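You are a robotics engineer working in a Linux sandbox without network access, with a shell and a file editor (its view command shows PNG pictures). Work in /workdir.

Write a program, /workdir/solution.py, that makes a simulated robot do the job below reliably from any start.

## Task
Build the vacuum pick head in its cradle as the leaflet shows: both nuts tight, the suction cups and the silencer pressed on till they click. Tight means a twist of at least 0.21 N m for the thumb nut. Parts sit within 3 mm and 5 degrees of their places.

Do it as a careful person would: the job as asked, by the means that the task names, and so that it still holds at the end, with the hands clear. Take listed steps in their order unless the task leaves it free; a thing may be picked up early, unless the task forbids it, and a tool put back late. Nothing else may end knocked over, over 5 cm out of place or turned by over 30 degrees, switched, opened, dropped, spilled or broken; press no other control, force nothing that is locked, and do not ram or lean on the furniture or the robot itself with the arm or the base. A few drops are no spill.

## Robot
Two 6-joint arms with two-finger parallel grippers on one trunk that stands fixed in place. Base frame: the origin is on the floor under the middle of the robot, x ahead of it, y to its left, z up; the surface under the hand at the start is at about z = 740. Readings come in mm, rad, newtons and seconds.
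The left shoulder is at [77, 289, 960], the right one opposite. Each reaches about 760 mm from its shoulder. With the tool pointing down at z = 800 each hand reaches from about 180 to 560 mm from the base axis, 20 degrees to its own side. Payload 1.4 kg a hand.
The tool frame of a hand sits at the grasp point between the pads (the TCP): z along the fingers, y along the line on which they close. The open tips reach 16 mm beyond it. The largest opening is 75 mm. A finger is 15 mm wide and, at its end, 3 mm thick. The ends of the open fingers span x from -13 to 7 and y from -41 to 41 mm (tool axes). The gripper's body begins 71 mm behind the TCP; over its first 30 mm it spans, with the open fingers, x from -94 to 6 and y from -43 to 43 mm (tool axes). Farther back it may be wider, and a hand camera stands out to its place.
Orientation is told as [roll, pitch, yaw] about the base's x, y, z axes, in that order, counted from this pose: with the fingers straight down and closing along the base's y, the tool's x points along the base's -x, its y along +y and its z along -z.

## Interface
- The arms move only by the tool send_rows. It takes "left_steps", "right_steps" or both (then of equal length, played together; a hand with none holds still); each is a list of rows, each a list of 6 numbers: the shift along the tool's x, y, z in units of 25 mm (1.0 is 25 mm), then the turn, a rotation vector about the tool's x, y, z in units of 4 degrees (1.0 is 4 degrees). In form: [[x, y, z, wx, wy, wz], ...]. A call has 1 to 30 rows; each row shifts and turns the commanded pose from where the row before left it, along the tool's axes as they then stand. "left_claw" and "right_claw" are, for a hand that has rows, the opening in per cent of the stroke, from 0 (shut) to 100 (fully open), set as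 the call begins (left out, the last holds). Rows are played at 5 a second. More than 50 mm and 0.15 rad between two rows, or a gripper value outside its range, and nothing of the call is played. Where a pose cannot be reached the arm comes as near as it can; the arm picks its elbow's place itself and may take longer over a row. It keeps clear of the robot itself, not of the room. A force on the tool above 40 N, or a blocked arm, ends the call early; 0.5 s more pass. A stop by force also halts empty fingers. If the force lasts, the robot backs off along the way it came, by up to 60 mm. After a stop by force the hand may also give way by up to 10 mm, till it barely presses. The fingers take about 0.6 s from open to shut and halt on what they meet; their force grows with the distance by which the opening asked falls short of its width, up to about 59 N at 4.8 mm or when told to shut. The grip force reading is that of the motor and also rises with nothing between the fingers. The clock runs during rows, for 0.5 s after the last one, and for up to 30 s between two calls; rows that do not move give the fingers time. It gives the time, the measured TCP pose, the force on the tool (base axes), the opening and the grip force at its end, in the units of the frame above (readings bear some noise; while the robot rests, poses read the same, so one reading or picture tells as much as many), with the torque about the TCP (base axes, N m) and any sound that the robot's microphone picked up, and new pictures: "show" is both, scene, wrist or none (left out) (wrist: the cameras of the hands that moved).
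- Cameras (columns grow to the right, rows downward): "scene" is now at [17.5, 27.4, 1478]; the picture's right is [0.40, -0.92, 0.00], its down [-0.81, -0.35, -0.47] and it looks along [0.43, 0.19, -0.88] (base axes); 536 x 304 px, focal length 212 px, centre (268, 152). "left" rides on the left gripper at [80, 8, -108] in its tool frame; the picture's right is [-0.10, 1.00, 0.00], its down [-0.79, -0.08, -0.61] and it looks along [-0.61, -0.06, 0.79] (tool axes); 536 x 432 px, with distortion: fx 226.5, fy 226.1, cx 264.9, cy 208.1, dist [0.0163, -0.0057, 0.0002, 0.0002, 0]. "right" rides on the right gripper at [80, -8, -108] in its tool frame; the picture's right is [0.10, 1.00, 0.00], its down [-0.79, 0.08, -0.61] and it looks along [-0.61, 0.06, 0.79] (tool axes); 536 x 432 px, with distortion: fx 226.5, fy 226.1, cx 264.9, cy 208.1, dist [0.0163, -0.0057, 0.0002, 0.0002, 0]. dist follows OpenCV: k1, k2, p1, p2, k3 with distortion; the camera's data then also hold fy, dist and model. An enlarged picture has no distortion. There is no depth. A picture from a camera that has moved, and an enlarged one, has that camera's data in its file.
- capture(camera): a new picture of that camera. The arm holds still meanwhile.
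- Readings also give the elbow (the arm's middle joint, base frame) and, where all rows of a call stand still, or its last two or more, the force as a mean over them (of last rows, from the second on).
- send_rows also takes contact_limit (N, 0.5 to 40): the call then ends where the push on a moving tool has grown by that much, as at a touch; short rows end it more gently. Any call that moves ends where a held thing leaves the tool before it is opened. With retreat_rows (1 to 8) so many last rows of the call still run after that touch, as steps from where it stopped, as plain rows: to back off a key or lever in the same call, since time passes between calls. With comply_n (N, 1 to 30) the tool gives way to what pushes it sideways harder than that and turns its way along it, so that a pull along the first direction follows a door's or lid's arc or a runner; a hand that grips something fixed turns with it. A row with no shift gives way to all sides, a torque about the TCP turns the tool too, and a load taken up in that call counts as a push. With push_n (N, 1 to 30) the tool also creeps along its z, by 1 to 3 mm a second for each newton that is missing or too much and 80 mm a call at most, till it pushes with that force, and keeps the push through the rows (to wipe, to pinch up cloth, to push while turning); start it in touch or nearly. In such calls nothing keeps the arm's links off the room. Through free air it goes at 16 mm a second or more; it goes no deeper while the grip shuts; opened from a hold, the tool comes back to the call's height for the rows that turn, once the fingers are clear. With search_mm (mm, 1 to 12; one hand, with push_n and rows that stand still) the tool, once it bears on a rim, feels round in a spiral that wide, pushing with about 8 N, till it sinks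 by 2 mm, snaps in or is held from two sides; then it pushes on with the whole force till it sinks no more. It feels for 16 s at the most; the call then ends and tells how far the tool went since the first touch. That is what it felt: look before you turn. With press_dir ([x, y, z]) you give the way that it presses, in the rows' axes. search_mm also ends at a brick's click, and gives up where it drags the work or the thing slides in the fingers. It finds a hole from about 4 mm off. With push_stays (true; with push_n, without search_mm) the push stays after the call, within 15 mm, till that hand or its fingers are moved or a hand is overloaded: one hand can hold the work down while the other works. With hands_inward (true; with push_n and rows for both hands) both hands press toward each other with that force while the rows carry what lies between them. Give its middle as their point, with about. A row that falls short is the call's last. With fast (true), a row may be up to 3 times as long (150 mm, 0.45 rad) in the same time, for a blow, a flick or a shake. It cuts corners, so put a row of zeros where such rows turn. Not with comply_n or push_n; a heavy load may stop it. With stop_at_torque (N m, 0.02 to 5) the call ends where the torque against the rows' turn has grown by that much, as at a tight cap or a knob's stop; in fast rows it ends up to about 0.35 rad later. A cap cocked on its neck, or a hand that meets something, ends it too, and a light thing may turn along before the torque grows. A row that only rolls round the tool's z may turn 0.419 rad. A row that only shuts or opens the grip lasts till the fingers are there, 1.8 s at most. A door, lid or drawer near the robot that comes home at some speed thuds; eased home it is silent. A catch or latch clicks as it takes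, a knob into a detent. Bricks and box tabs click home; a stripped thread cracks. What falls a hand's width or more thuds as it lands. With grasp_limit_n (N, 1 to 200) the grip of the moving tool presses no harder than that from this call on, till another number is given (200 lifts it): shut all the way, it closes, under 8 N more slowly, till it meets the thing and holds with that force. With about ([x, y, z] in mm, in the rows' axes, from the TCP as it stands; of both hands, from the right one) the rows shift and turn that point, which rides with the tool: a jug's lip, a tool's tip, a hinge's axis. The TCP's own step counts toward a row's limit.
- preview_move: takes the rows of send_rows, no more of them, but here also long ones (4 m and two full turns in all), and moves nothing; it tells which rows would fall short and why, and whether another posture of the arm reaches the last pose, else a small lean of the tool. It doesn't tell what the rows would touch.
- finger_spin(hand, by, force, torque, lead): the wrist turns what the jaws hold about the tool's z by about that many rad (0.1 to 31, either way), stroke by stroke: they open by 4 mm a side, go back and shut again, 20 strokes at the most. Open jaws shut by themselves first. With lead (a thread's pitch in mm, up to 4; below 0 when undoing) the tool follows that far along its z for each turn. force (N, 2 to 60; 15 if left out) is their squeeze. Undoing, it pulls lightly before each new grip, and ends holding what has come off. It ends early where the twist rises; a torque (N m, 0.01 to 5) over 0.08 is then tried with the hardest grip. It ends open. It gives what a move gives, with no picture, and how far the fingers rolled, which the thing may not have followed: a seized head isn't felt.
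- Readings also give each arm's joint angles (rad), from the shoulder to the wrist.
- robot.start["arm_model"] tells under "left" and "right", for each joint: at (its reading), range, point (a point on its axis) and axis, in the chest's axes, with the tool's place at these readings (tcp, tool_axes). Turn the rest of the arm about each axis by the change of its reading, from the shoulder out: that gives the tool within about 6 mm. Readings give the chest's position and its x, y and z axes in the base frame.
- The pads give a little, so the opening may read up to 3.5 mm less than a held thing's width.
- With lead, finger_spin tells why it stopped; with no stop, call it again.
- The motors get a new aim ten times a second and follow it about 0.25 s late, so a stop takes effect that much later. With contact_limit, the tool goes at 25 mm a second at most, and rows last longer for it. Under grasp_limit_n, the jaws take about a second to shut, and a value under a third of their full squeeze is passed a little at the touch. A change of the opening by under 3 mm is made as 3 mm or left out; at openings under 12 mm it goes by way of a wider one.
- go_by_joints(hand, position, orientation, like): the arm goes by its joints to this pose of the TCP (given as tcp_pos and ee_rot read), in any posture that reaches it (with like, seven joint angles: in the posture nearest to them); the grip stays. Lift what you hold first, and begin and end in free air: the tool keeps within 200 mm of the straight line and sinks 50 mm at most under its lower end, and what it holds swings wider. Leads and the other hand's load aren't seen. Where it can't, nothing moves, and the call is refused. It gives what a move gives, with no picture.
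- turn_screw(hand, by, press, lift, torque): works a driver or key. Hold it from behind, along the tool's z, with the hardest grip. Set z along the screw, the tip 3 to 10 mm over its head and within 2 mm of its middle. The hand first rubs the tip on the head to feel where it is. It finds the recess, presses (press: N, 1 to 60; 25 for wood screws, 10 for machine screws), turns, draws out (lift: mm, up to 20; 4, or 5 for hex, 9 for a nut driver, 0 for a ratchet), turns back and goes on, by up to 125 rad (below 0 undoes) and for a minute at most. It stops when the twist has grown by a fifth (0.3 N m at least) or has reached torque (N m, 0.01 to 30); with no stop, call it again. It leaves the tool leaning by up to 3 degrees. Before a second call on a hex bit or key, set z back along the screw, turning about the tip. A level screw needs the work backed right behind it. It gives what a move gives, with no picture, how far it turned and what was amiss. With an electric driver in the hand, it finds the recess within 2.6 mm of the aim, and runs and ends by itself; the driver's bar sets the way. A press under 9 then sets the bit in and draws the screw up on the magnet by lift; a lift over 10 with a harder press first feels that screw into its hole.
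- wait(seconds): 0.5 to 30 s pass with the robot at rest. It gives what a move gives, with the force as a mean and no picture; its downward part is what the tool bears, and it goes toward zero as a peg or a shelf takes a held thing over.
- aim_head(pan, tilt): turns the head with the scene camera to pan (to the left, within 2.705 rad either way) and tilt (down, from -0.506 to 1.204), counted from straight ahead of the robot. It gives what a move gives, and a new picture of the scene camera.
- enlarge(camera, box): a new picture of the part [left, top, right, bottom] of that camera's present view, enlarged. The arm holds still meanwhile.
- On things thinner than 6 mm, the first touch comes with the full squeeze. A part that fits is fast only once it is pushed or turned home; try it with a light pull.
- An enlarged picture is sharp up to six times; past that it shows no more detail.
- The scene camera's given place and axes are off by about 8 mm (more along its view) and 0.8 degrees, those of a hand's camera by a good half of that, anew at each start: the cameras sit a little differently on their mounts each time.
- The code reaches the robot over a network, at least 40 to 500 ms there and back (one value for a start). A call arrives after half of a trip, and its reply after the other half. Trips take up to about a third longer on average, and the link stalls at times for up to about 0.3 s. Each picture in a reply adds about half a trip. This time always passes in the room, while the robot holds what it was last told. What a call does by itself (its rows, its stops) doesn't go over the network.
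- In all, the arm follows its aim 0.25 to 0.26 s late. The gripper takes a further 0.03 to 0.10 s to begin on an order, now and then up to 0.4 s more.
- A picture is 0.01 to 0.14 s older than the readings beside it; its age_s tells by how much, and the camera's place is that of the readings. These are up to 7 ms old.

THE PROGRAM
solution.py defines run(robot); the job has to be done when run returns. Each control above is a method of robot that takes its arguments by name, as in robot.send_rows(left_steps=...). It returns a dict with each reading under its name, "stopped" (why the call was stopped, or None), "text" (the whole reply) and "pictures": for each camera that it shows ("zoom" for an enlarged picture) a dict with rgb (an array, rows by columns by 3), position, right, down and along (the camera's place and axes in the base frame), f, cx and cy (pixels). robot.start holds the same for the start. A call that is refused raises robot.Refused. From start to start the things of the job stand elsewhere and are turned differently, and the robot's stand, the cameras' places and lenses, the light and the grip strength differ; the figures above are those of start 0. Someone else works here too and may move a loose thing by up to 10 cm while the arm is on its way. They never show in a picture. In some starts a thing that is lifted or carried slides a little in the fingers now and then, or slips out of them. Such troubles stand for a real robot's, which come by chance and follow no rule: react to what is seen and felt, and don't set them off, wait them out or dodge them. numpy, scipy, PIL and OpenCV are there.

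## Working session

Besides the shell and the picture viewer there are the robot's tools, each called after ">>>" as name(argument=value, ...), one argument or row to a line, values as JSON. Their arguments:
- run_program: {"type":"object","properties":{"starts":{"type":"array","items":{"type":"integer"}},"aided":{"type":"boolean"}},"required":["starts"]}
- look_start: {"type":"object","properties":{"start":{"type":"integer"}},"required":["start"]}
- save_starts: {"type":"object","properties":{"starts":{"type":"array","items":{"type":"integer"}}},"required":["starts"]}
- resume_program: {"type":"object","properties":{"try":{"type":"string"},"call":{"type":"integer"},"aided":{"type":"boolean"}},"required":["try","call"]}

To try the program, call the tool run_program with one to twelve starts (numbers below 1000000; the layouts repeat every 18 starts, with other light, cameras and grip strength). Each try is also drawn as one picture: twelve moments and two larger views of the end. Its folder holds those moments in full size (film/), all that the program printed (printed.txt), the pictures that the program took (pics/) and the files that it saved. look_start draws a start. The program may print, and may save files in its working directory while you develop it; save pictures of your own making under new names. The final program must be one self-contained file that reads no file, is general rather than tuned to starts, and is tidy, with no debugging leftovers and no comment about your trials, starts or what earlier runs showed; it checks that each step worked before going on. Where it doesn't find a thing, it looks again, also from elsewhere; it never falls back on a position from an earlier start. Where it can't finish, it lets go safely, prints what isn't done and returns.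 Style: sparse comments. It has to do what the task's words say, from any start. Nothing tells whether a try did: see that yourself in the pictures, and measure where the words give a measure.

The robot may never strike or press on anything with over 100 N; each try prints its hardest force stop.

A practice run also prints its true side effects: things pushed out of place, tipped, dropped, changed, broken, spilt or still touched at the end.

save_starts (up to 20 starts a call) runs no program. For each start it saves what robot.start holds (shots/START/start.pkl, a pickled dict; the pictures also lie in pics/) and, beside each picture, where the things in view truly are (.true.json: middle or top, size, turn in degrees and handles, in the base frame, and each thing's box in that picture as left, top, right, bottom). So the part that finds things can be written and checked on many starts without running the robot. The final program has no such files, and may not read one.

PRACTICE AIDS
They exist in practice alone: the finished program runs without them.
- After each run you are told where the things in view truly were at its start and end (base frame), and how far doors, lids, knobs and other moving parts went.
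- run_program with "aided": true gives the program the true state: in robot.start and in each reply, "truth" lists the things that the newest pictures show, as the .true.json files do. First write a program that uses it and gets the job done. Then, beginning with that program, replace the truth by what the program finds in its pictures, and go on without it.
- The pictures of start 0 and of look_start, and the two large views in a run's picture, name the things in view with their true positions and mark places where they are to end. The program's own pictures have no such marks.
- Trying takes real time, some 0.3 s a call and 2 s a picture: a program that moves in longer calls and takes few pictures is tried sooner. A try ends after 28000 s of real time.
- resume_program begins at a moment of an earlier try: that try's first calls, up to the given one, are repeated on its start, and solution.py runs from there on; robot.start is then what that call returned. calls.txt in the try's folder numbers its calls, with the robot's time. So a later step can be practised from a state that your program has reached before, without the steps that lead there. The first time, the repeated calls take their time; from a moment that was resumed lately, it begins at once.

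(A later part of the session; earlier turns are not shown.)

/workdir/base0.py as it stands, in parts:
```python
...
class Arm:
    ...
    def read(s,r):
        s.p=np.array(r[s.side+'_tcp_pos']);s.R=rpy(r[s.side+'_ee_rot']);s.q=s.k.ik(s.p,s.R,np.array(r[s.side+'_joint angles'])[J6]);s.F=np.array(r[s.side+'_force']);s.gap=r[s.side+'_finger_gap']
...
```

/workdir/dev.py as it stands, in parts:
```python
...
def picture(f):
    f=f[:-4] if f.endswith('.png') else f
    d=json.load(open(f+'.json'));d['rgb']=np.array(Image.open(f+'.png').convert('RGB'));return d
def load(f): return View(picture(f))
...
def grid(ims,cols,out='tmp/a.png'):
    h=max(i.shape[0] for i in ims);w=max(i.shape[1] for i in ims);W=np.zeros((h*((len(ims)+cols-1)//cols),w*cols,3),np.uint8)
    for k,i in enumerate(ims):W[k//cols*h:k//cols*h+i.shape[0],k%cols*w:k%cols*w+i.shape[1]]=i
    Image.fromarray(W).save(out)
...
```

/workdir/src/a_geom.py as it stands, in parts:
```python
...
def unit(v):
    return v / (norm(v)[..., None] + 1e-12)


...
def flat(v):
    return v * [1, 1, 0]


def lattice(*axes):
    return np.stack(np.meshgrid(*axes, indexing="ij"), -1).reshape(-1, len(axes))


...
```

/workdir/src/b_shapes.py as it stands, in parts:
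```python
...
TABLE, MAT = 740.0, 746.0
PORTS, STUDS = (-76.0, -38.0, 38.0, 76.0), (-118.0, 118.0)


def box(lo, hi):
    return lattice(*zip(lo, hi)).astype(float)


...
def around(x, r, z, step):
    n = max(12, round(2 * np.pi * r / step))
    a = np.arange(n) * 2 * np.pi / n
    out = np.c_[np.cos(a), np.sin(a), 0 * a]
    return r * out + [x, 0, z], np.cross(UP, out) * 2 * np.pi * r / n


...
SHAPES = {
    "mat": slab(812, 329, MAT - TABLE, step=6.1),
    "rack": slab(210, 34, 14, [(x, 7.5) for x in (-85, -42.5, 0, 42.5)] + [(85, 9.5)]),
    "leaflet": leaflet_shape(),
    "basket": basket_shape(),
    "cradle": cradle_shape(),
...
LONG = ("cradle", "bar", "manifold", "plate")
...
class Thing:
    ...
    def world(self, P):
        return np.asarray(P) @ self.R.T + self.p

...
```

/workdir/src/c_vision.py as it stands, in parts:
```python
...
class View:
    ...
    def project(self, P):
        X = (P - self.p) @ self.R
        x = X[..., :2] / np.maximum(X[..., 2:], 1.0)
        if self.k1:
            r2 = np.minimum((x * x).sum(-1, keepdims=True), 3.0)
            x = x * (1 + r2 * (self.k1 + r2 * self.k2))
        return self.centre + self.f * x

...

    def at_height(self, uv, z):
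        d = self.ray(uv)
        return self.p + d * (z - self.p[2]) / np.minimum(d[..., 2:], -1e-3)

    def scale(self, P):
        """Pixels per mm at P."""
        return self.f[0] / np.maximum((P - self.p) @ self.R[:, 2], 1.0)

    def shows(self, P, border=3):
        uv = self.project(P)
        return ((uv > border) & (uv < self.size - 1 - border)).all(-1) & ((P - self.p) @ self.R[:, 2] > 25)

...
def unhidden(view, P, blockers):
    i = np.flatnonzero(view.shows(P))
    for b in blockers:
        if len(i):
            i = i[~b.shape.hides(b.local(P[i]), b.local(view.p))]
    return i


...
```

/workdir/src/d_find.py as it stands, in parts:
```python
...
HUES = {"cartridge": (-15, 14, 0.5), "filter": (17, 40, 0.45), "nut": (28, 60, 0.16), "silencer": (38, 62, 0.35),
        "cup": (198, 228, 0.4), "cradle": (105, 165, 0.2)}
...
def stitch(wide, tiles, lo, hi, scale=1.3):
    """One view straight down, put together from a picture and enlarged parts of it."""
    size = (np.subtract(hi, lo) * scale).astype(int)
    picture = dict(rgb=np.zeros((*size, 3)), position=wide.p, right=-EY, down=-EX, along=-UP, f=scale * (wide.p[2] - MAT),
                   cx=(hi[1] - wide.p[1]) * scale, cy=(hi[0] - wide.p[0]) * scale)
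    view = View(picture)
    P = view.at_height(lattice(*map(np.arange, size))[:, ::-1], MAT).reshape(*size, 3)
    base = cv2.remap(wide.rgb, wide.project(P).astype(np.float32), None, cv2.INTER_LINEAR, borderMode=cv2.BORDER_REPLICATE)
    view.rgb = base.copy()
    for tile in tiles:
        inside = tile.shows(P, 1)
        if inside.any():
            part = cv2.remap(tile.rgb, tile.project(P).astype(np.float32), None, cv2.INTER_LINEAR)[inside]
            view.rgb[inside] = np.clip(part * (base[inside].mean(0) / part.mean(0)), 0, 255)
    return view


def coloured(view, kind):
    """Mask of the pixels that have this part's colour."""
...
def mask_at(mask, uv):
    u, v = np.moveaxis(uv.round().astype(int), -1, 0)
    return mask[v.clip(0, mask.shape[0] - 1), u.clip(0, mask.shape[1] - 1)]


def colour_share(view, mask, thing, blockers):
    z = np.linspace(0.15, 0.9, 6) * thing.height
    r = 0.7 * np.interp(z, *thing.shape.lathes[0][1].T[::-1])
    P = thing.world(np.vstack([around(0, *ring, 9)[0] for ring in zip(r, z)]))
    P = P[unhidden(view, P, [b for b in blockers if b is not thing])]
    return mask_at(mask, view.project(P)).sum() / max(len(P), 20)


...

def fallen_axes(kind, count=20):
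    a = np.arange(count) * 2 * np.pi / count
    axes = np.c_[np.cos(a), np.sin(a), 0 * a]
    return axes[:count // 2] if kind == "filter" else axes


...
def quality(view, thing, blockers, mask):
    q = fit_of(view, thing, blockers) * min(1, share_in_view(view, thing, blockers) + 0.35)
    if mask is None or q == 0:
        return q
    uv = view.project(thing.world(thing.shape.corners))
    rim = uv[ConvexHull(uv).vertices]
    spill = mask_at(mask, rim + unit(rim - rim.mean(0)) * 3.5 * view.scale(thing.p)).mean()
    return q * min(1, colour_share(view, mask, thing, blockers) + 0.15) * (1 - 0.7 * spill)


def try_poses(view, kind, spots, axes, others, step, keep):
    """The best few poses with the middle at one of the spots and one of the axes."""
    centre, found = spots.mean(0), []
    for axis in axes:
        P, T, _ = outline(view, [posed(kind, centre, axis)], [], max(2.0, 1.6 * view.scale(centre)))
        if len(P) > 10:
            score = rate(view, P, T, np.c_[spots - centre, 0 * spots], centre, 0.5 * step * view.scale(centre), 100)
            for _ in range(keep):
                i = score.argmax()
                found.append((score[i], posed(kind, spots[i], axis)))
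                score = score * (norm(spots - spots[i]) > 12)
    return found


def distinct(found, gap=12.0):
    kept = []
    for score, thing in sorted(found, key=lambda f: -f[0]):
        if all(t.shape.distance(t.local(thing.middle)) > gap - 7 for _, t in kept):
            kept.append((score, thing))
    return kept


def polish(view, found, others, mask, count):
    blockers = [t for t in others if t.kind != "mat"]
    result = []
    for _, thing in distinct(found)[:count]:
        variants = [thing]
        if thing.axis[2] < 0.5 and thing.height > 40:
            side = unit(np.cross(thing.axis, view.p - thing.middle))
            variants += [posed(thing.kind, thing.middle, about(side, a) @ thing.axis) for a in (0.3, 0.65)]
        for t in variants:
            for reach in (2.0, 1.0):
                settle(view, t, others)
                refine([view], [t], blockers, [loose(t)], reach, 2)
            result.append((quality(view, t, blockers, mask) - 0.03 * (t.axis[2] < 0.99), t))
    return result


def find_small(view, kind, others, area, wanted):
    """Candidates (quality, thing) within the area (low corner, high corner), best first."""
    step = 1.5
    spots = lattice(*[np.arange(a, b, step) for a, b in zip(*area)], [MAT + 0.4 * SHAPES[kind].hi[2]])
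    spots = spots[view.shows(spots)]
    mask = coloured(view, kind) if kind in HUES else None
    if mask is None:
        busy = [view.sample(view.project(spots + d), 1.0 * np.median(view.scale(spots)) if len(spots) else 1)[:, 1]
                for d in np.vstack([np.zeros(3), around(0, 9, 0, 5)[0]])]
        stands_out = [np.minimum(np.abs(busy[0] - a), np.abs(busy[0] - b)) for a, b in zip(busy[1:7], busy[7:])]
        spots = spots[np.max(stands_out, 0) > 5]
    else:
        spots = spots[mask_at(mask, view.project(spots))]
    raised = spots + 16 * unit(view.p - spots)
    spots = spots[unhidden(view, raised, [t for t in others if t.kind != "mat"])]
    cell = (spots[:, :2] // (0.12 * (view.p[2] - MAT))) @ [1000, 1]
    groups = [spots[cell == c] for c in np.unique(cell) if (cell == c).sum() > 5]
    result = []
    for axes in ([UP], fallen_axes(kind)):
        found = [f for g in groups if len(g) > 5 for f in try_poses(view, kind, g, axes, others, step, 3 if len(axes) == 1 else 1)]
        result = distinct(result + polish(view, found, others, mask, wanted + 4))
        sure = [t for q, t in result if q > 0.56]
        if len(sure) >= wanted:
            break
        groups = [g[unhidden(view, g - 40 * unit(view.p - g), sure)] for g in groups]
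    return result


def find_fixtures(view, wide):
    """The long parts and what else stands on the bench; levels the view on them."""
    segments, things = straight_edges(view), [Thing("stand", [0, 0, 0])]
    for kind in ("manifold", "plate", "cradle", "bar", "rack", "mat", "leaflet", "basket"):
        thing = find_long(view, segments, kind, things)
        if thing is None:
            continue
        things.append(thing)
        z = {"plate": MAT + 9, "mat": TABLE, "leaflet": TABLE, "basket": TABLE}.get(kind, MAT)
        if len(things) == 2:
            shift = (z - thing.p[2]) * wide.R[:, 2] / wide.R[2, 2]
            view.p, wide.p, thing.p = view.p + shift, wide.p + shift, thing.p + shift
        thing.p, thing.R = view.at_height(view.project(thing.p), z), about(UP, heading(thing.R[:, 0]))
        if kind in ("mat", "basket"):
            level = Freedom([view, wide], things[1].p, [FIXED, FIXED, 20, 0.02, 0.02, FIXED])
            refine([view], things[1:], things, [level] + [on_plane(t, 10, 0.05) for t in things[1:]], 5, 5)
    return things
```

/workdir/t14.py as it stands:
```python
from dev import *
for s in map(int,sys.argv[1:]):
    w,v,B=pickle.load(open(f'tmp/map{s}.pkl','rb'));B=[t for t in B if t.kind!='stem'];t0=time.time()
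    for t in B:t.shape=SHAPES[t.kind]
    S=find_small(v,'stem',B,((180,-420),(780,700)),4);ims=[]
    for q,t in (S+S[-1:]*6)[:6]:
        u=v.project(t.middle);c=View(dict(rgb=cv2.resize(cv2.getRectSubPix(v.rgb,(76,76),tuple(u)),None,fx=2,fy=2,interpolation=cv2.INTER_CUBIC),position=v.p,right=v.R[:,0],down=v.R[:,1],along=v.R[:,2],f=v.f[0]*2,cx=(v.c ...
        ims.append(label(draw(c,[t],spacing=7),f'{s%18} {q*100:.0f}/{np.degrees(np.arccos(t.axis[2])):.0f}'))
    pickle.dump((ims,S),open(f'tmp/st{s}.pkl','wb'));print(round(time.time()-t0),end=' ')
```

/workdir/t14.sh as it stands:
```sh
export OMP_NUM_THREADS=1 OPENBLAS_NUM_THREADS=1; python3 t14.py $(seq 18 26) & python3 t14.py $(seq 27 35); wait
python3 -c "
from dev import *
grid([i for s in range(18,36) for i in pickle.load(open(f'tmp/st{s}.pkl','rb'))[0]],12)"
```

View /workdir/tmp/a.png

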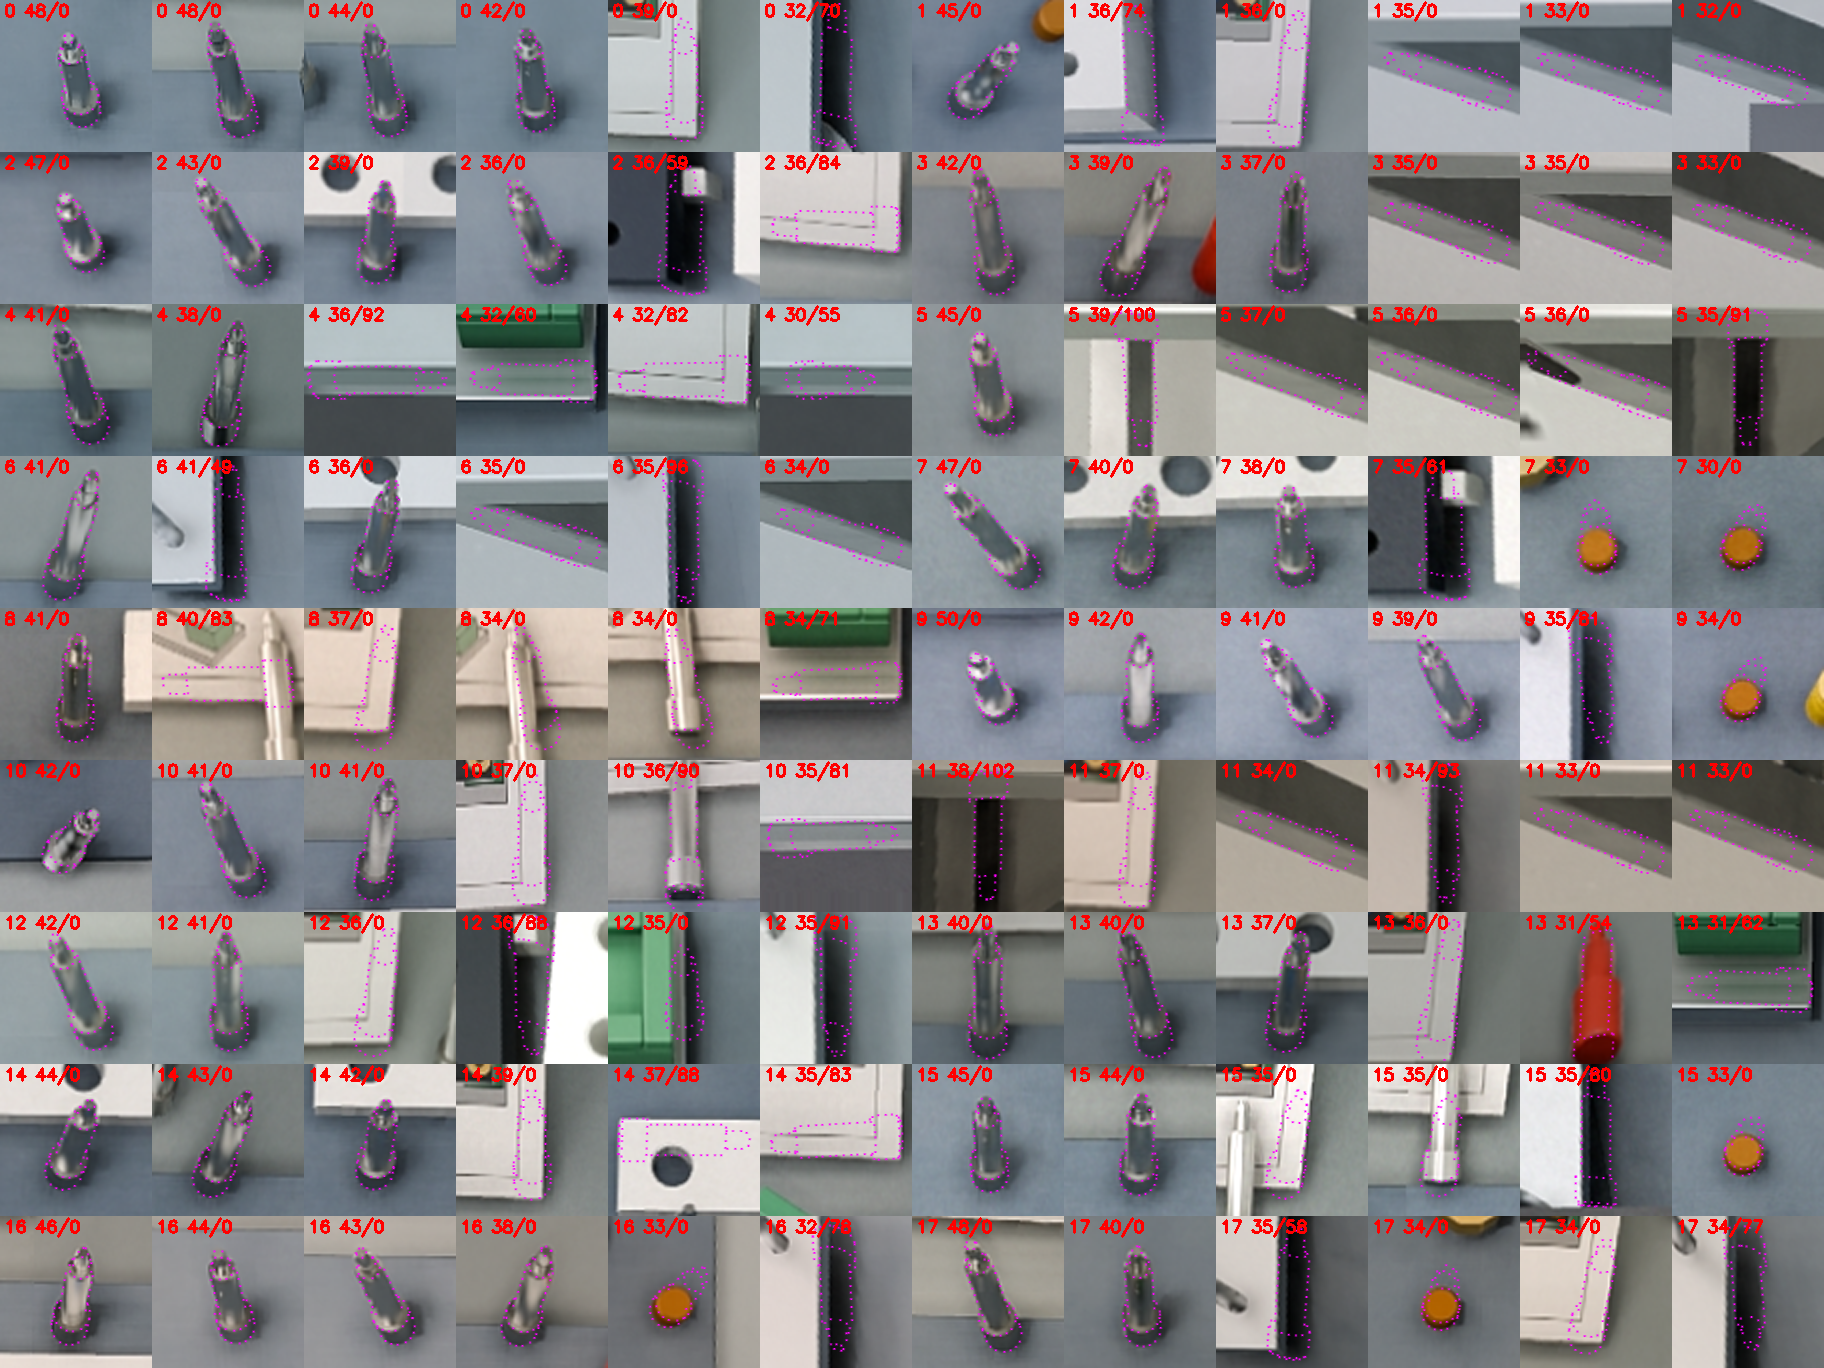

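```bash
cd /workdir && python3 - <<'E'
s=open('src/d_find.py').read()
a=s.index('def find_small');b=s.index('def find_fixtures')
s=s[:a]+'''def without_background(view, others, area):
    """The area seen from above with long edges and known things wiped out, and the mask of what is left."""
    top = stitch(view, [], np.subtract(area[0], 80), np.add(area[1], 80))
    grey = cv2.GaussianBlur(top.rgb[..., 1], (0, 0), 0.6)
    rest = np.full(grey.shape, 255.0, np.float32)
    ways = [t.R[:, k] for t in others for k in {"mat": (0, 1), "leaflet": (0,)}.get(t.kind, ())] or [EX, EY]
    for way in ways:
        shifts = np.arange(-5, 6)[:, None] * 15 * way[1::-1]
        copies = [cv2.warpAffine(grey, np.c_[np.eye(2), s], tuple(top.size), borderMode=cv2.BORDER_REPLICATE) for s in shifts]
        d = grey - np.partition(copies, 5, axis=0)[5].astype(np.float32)
        rest = np.where(np.abs(d) < np.abs(rest), d, rest)
    P = top.at_height(lattice(*map(np.arange, grey.shape))[:, ::-1], MAT).reshape(*grey.shape, 3)
    known = (~view.shows(P)).astype(np.uint8)
    for t in others:
        if t.kind == "mat":
            known[(P - t.p) @ t.R[:, 1] * np.sign(t.R[0, 1]) < -t.shape.hi[1] - 25] = 1
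            continue
        hulls = t.shape.solids + [np.vstack([around(x, *ring, 3)[0] for ring in p]) for x, p in t.shape.lathes]
        if t.kind == "rack":
            hulls = [around(x, r, t.height, 3)[0] for x, r in RACK_HOLES]
        elif t.kind == "leaflet":
            hulls = [hulls[0] + [0, 9, 16]]
        elif t.kind in LONG:
            hulls.append(box(t.shape.lo - [8, 14, 0], flat(t.shape.hi) + [8, 14, 0]))
        for v in hulls:
            v = t.world(v)
            v[:, 2] = v[:, 2].clip(max=top.p[2] - 5)
            cv2.fillConvexPoly(known, cv2.convexHull(top.project(v).round().astype(np.int32)), 1)
    rest *= 1 - cv2.GaussianBlur(cv2.dilate(known, np.ones((7, 7))).astype(np.float32), (0, 0), 1.5)
    top.rgb = np.repeat(np.clip(128 + rest, 0, 255).astype(np.uint8)[..., None], 3, 2)
    return top, cv2.GaussianBlur(np.minimum(np.abs(rest), 22), (0, 0), 1.5) > 10


def find_small(view, kind, others, area, wanted):
    """Candidates (quality, thing) within the area (low corner, high corner), best first."""
    step = 1.5
    spots = lattice(*[np.arange(a, b, step) for a, b in zip(*area)], [MAT + 0.4 * SHAPES[kind].hi[2]])
    spots = spots[view.shows(spots)]
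    if kind in HUES:
        near = mask = coloured(view, kind)
    else:
        view, mask = without_background(view, others, area)
        near = cv2.GaussianBlur(mask.astype(np.float32), (0, 0), 8) > 0.2
    spots = spots[mask_at(near, view.project(spots))]
    raised = spots + 16 * unit(view.p - spots)
    spots = spots[unhidden(view, raised, [t for t in others if t.kind != "mat"])]
    cell = (spots[:, :2] // (0.12 * (view.p[2] - MAT))) @ [1000, 1]
    groups = [spots[cell == c] for c in np.unique(cell)]
    result = []
    for axes in ([UP], fallen_axes(kind)):
        found = [f for g in groups if len(g) > 5 for f in try_poses(view, kind, g, axes, others, step, 3 if len(axes) == 1 else 1)]
        result = distinct(result + polish(view, found, others, mask, wanted + 4))
        sure = [t for q, t in result if q > (0.48 if kind in HUES else 0.38)]
        if len(sure) >= wanted:
            break
        groups = [g[unhidden(view, g - 40 * unit(view.p - g), sure)] for g in groups]
    return result


'''+s[b:]
s=s.replace("def fallen_axes(kind, count=20)","def fallen_axes(kind, count=32)")
open('src/d_find.py','w').write(s)
s=open('src/b_shapes.py').read()
s=s.replace('[(x, 7.5) for x in (-85, -42.5, 0, 42.5)] + [(85, 9.5)])','RACK_HOLES)').replace('(-118.0, 118.0)\n','(-118.0, 118.0)\nRACK_HOLES = [(-85, 7.5), (-42.5, 7.5), (0, 7.5), (42.5, 7.5), (85, 9.5)]\n')
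open('src/b_shapes.py','w').write(s)
E
sh t14.sh
```

```text
9 8 7 8 7 6 6 6 7 7 7 8 7 7 8 7 7 7 
```

View /workdir/tmp/a.png

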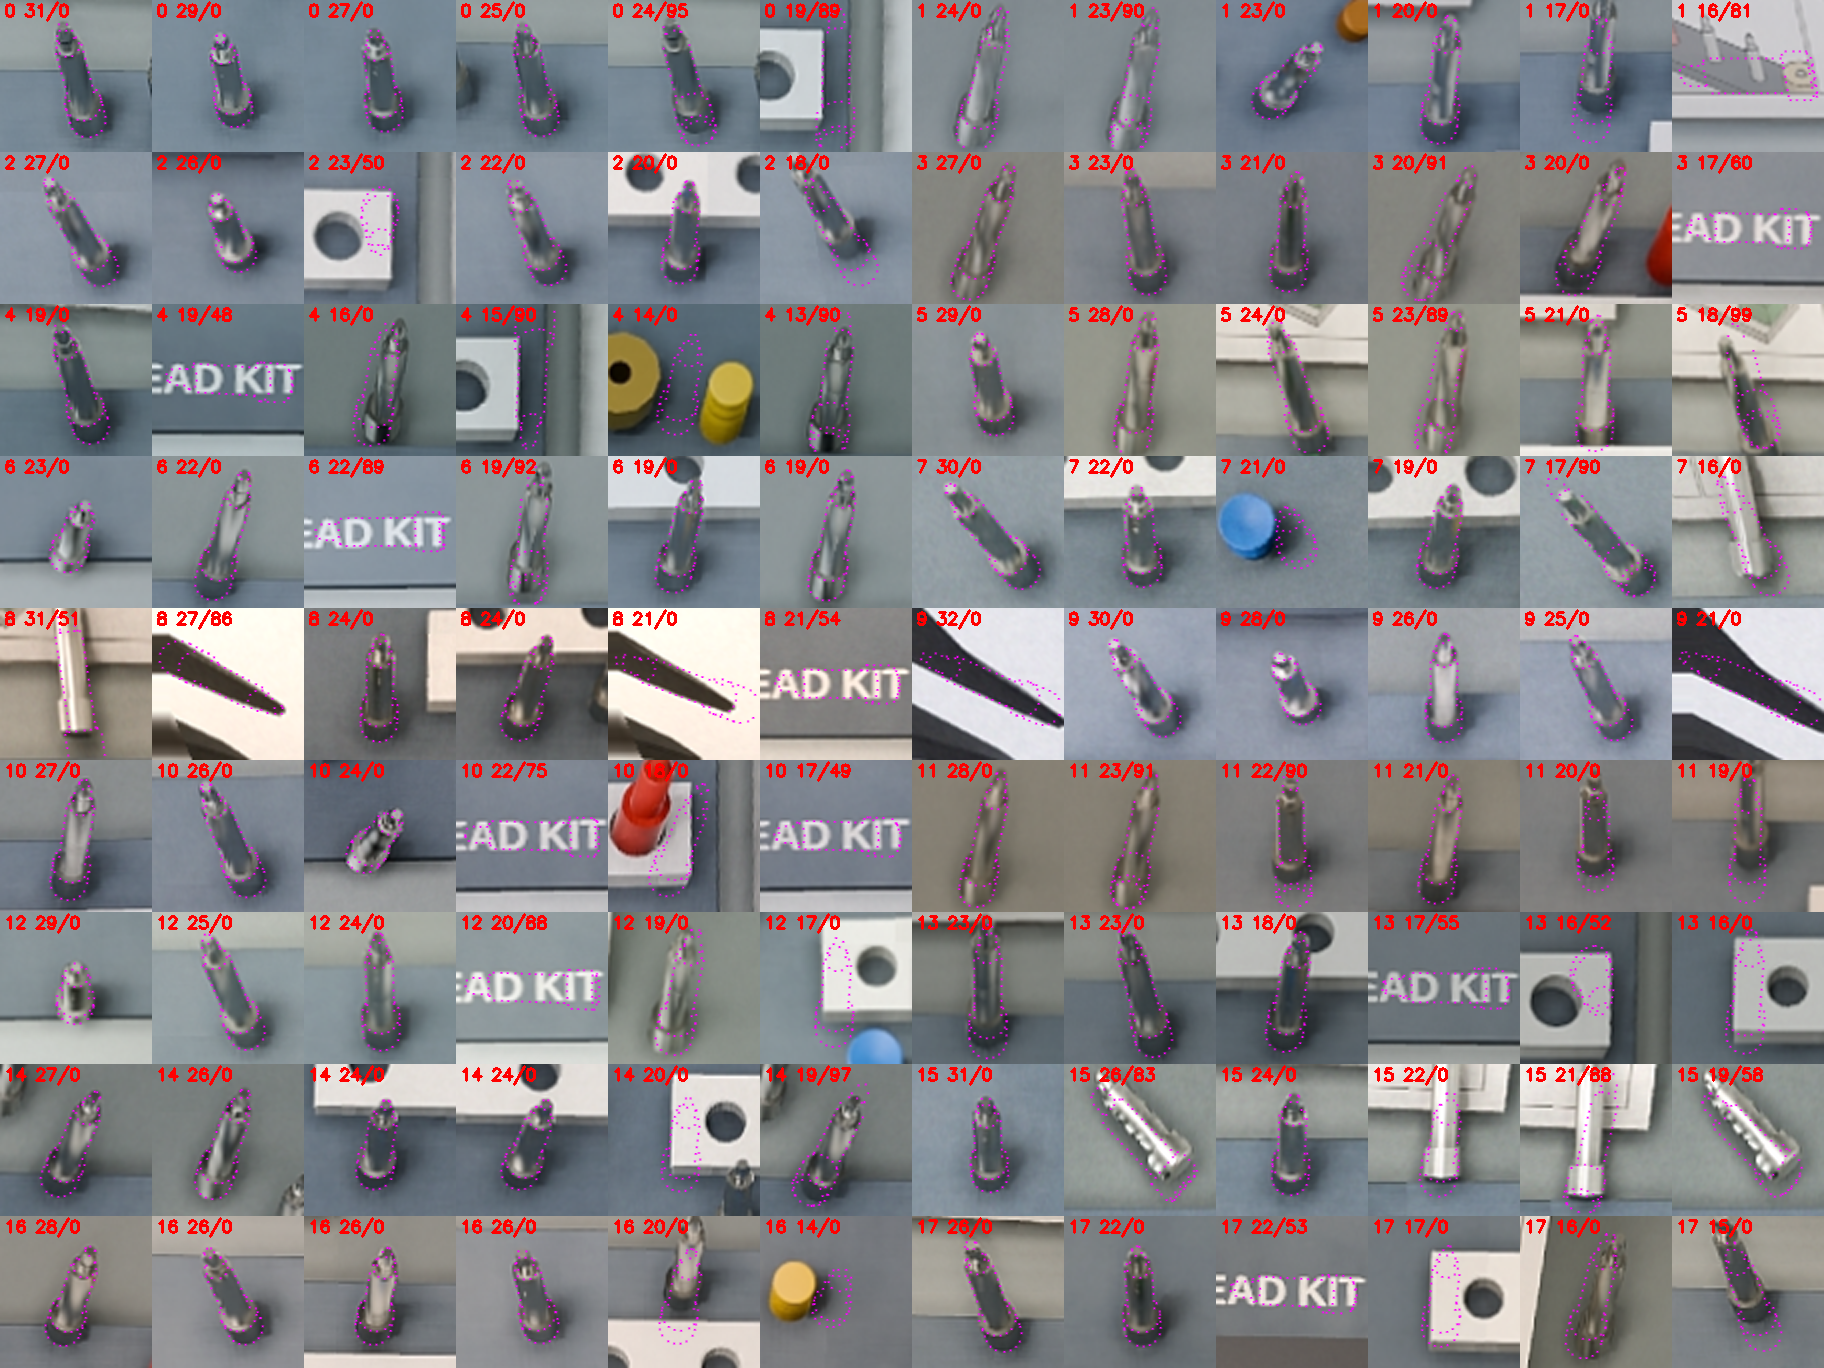

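```bash
cd /workdir && cat > t15.py <<'E'
from dev import *
ims=[]
for s in (22,28,31,35):
    w,v,B=pickle.load(open(f'tmp/map{s}.pkl','rb'));B=[t for t in B if t.kind!='stem']
    top,m=without_background(v,B,((180,-420),(780,700)));im=np.clip((top.rgb-128.)*3+128,0,255).astype(np.uint8);im[m,0]=200
    ims.append(cv2.resize(im[100:-100,100:-100],None,fx=.55,fy=.55,interpolation=cv2.INTER_AREA))
grid(ims,2)
E
python3 t15.py
```

```text
(no output)
```

View /workdir/tmp/a.png

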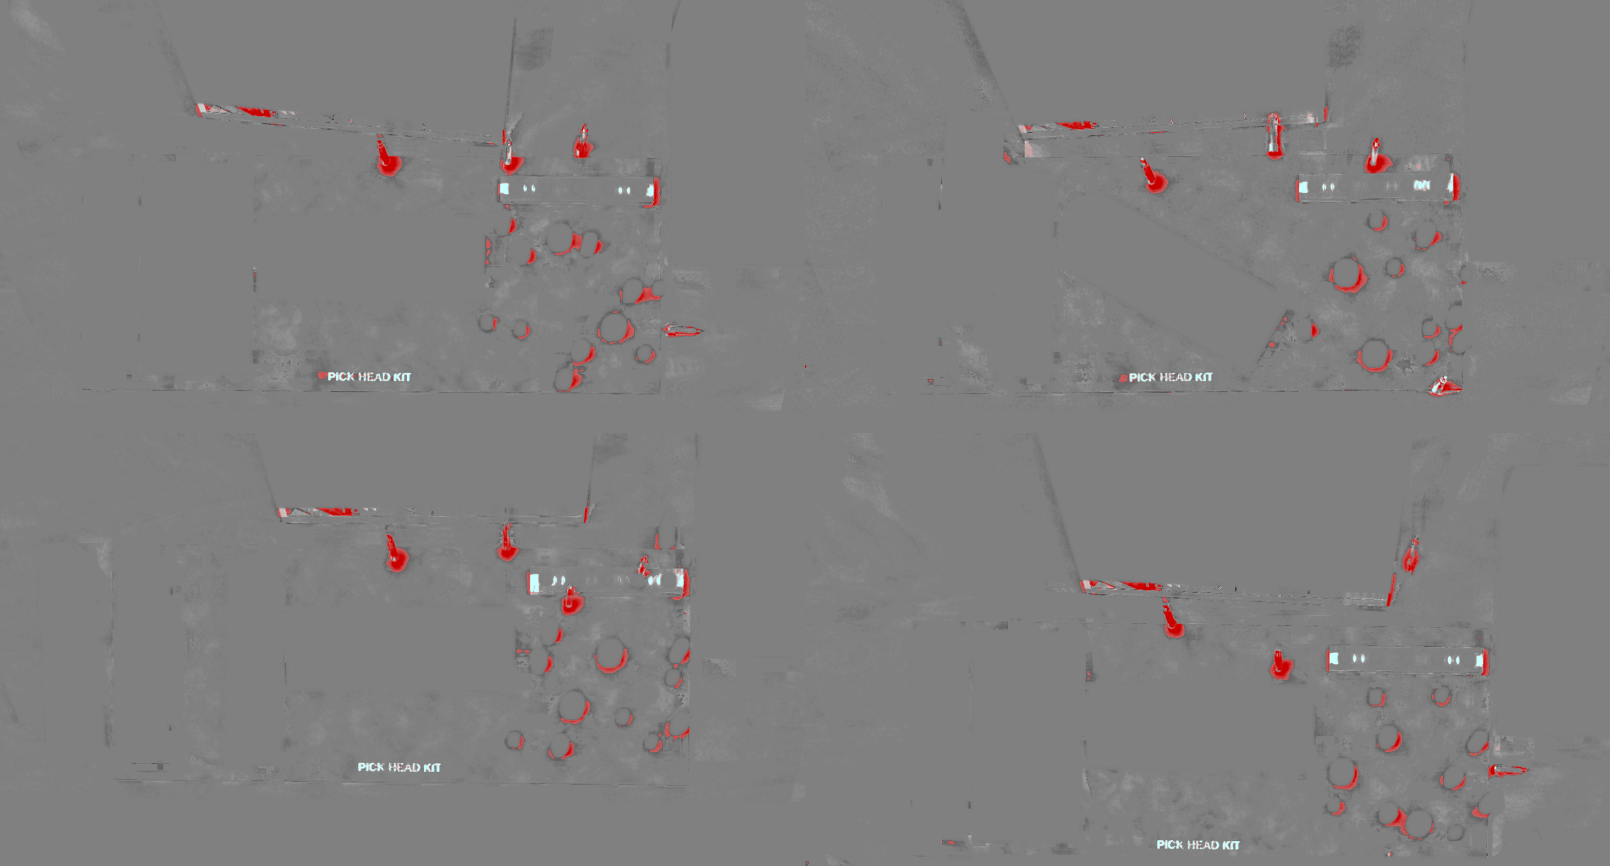

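```bash
cd /workdir && python3 - <<'E'
s=open('src/d_find.py').read()
a=s.index('def without_background');b=s.index('def find_fixtures')
s=s[:a]+'''def unexplained(view, others, area):
    """Mask of the fine detail that belongs neither to a long edge nor to a known thing: bare metal parts."""
    top = stitch(view, [], np.subtract(area[0], 80), np.add(area[1], 80))
    grey = cv2.GaussianBlur(top.rgb[..., 1], (0, 0), 0.7)
    rest = np.full(grey.shape, 255.0, np.float32)
    for way in [t.R[:, k] for t in others if t.kind == "mat" for k in (0, 1)] or [EX, EY]:
        shifts = np.arange(-5, 6)[:, None] * 18 * way[1::-1]
        copies = [cv2.warpAffine(grey, np.c_[np.eye(2), s], tuple(top.size), borderMode=cv2.BORDER_REPLICATE) for s in shifts]
        d = grey - np.partition(copies, 5, axis=0)[5].astype(np.float32)
        rest = np.where(np.abs(d) < np.abs(rest), d, rest)
    P = top.at_height(top.pixels(), MAT)
    known = (~view.shows(P)).astype(np.uint8)
    for t in others:
        if t.kind == "mat":
            x, y = (P - t.p) @ t.R[:, 0], (P - t.p) @ t.R[:, 1] * np.sign(t.R[0, 1]) + t.shape.hi[1]
            known[y < -15] = 1
            lettering = (np.abs(x) < 75) & (y < 38)
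            rest[lettering] = np.minimum(rest[lettering] + 12, 0)
            continue
        hulls = t.shape.solids + [np.vstack([around(x, *ring, 3)[0] for ring in p]) for x, p in t.shape.lathes]
        if t.kind in LONG:
            hulls.append(box(t.shape.lo - [6, 13, 9], flat(t.shape.hi) + [6, 13, 0]))
        for v in hulls:
            v = t.world(v)
            v[:, 2] = v[:, 2].clip(max=top.p[2] - 5)
            cv2.fillConvexPoly(known, cv2.convexHull(top.project(v).round().astype(np.int32)), 1)
    detail = np.abs(rest - cv2.GaussianBlur(rest, (0, 0), 2.5)) * (1 - cv2.dilate(known, np.ones((9, 9))))
    level = 1.6 + 1.5 * np.median(detail[detail > 0]) if detail.any() else 1.0
    mask = cv2.GaussianBlur(np.minimum(detail, 3 * level), (0, 0), 3) > level
    uv = top.project(view.at_height(view.pixels(), MAT)).astype(np.float32)
    return cv2.remap(mask.astype(np.uint8), uv, None, cv2.INTER_NEAREST) > 0


def find_small(view, kind, others, area, wanted):
    """Candidates (quality, thing) within the area (low corner, high corner), best first."""
    step = 1.5
    spots = lattice(*[np.arange(a, b, step) for a, b in zip(*area)], [MAT + 0.4 * SHAPES[kind].hi[2]])
    spots = spots[view.shows(spots)]
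    if not len(spots):
        return []
    if kind in HUES:
        near = mask = coloured(view, kind)
    else:
        mask = unexplained(view, others, area)
        near = cv2.GaussianBlur(mask.astype(np.float32), (0, 0), 9 * np.median(view.scale(spots))) > 0.05
    spots = spots[mask_at(near, view.project(spots))]
    raised = spots + 16 * unit(view.p - spots)
    spots = spots[unhidden(view, raised, [t for t in others if t.kind != "mat"])]
    cell = (spots[:, :2] // (0.08 * (view.p[2] - MAT))) @ [1000, 1]
    groups = [spots[cell == c] for c in np.unique(cell)]
    result = []
    for axes in ([UP], fallen_axes(kind)):
        found = [f for g in groups if len(g) > 5 for f in try_poses(view, kind, g, axes, step, 3 if len(axes) == 1 else 1)]
        found = [(score * (0.3 + colour_share(view, mask, t, [])), t) for score, t in found]
        result = distinct(view, result + polish(view, found, others, mask, wanted + 5))
        sure = [t for q, t in result if q > (0.48 if kind in HUES else 0.38)]
        if len(sure) >= wanted:
            break
        groups = [g[unhidden(view, g - 40 * unit(view.p - g), sure)] for g in groups]
    return result


'''+s[b:]
s=s.replace("def try_poses(view, kind, spots, axes, others, step, keep)","def try_poses(view, kind, spots, axes, step, keep)")
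a=s.index('def distinct');b=s.index('def polish')
s=s[:a]+'''def distinct(view, found):
    """The candidates that no better one covers in the picture."""
    kept = []
    found = sorted(found, key=lambda f: -f[0])
    while found:
        kept.append(found.pop(0))
        if found:
            P = np.array([t.middle for _, t in found])
            found = [found[i] for i in unhidden(view, P - 80 * unit(view.p - P), [kept[-1][1]])]
    return kept


'''+s[b:]
s=s.replace("distinct(found)[:count]","distinct(view, found)[:count]")
s=s.replace("    if mask is None or q == 0:\n        return q\n","    if mask is None or q == 0:\n        return q\n    if thing.kind not in HUES:\n        return q * min(1, 0.2 + 1.3 * colour_share(view, mask, thing, blockers))\n")
s=s.replace("    P = view.at_height(lattice(*map(np.arange, size))[:, ::-1], MAT).reshape(*size, 3)\n","    P = view.at_height(view.pixels(), MAT)\n")
open('src/d_find.py','w').write(s)
s=open('src/c_vision.py').read()
s=s.replace("    def at_height(self","    def pixels(self):\n        return np.stack(np.meshgrid(*map(np.arange, self.size)), -1)\n\n    def at_height(self")
open('src/c_vision.py','w').write(s)
E
sh t14.sh
```

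```text
2 19 14 20 17 15 15 2 15 2 13 19 17 20 16 18 13 18 
```

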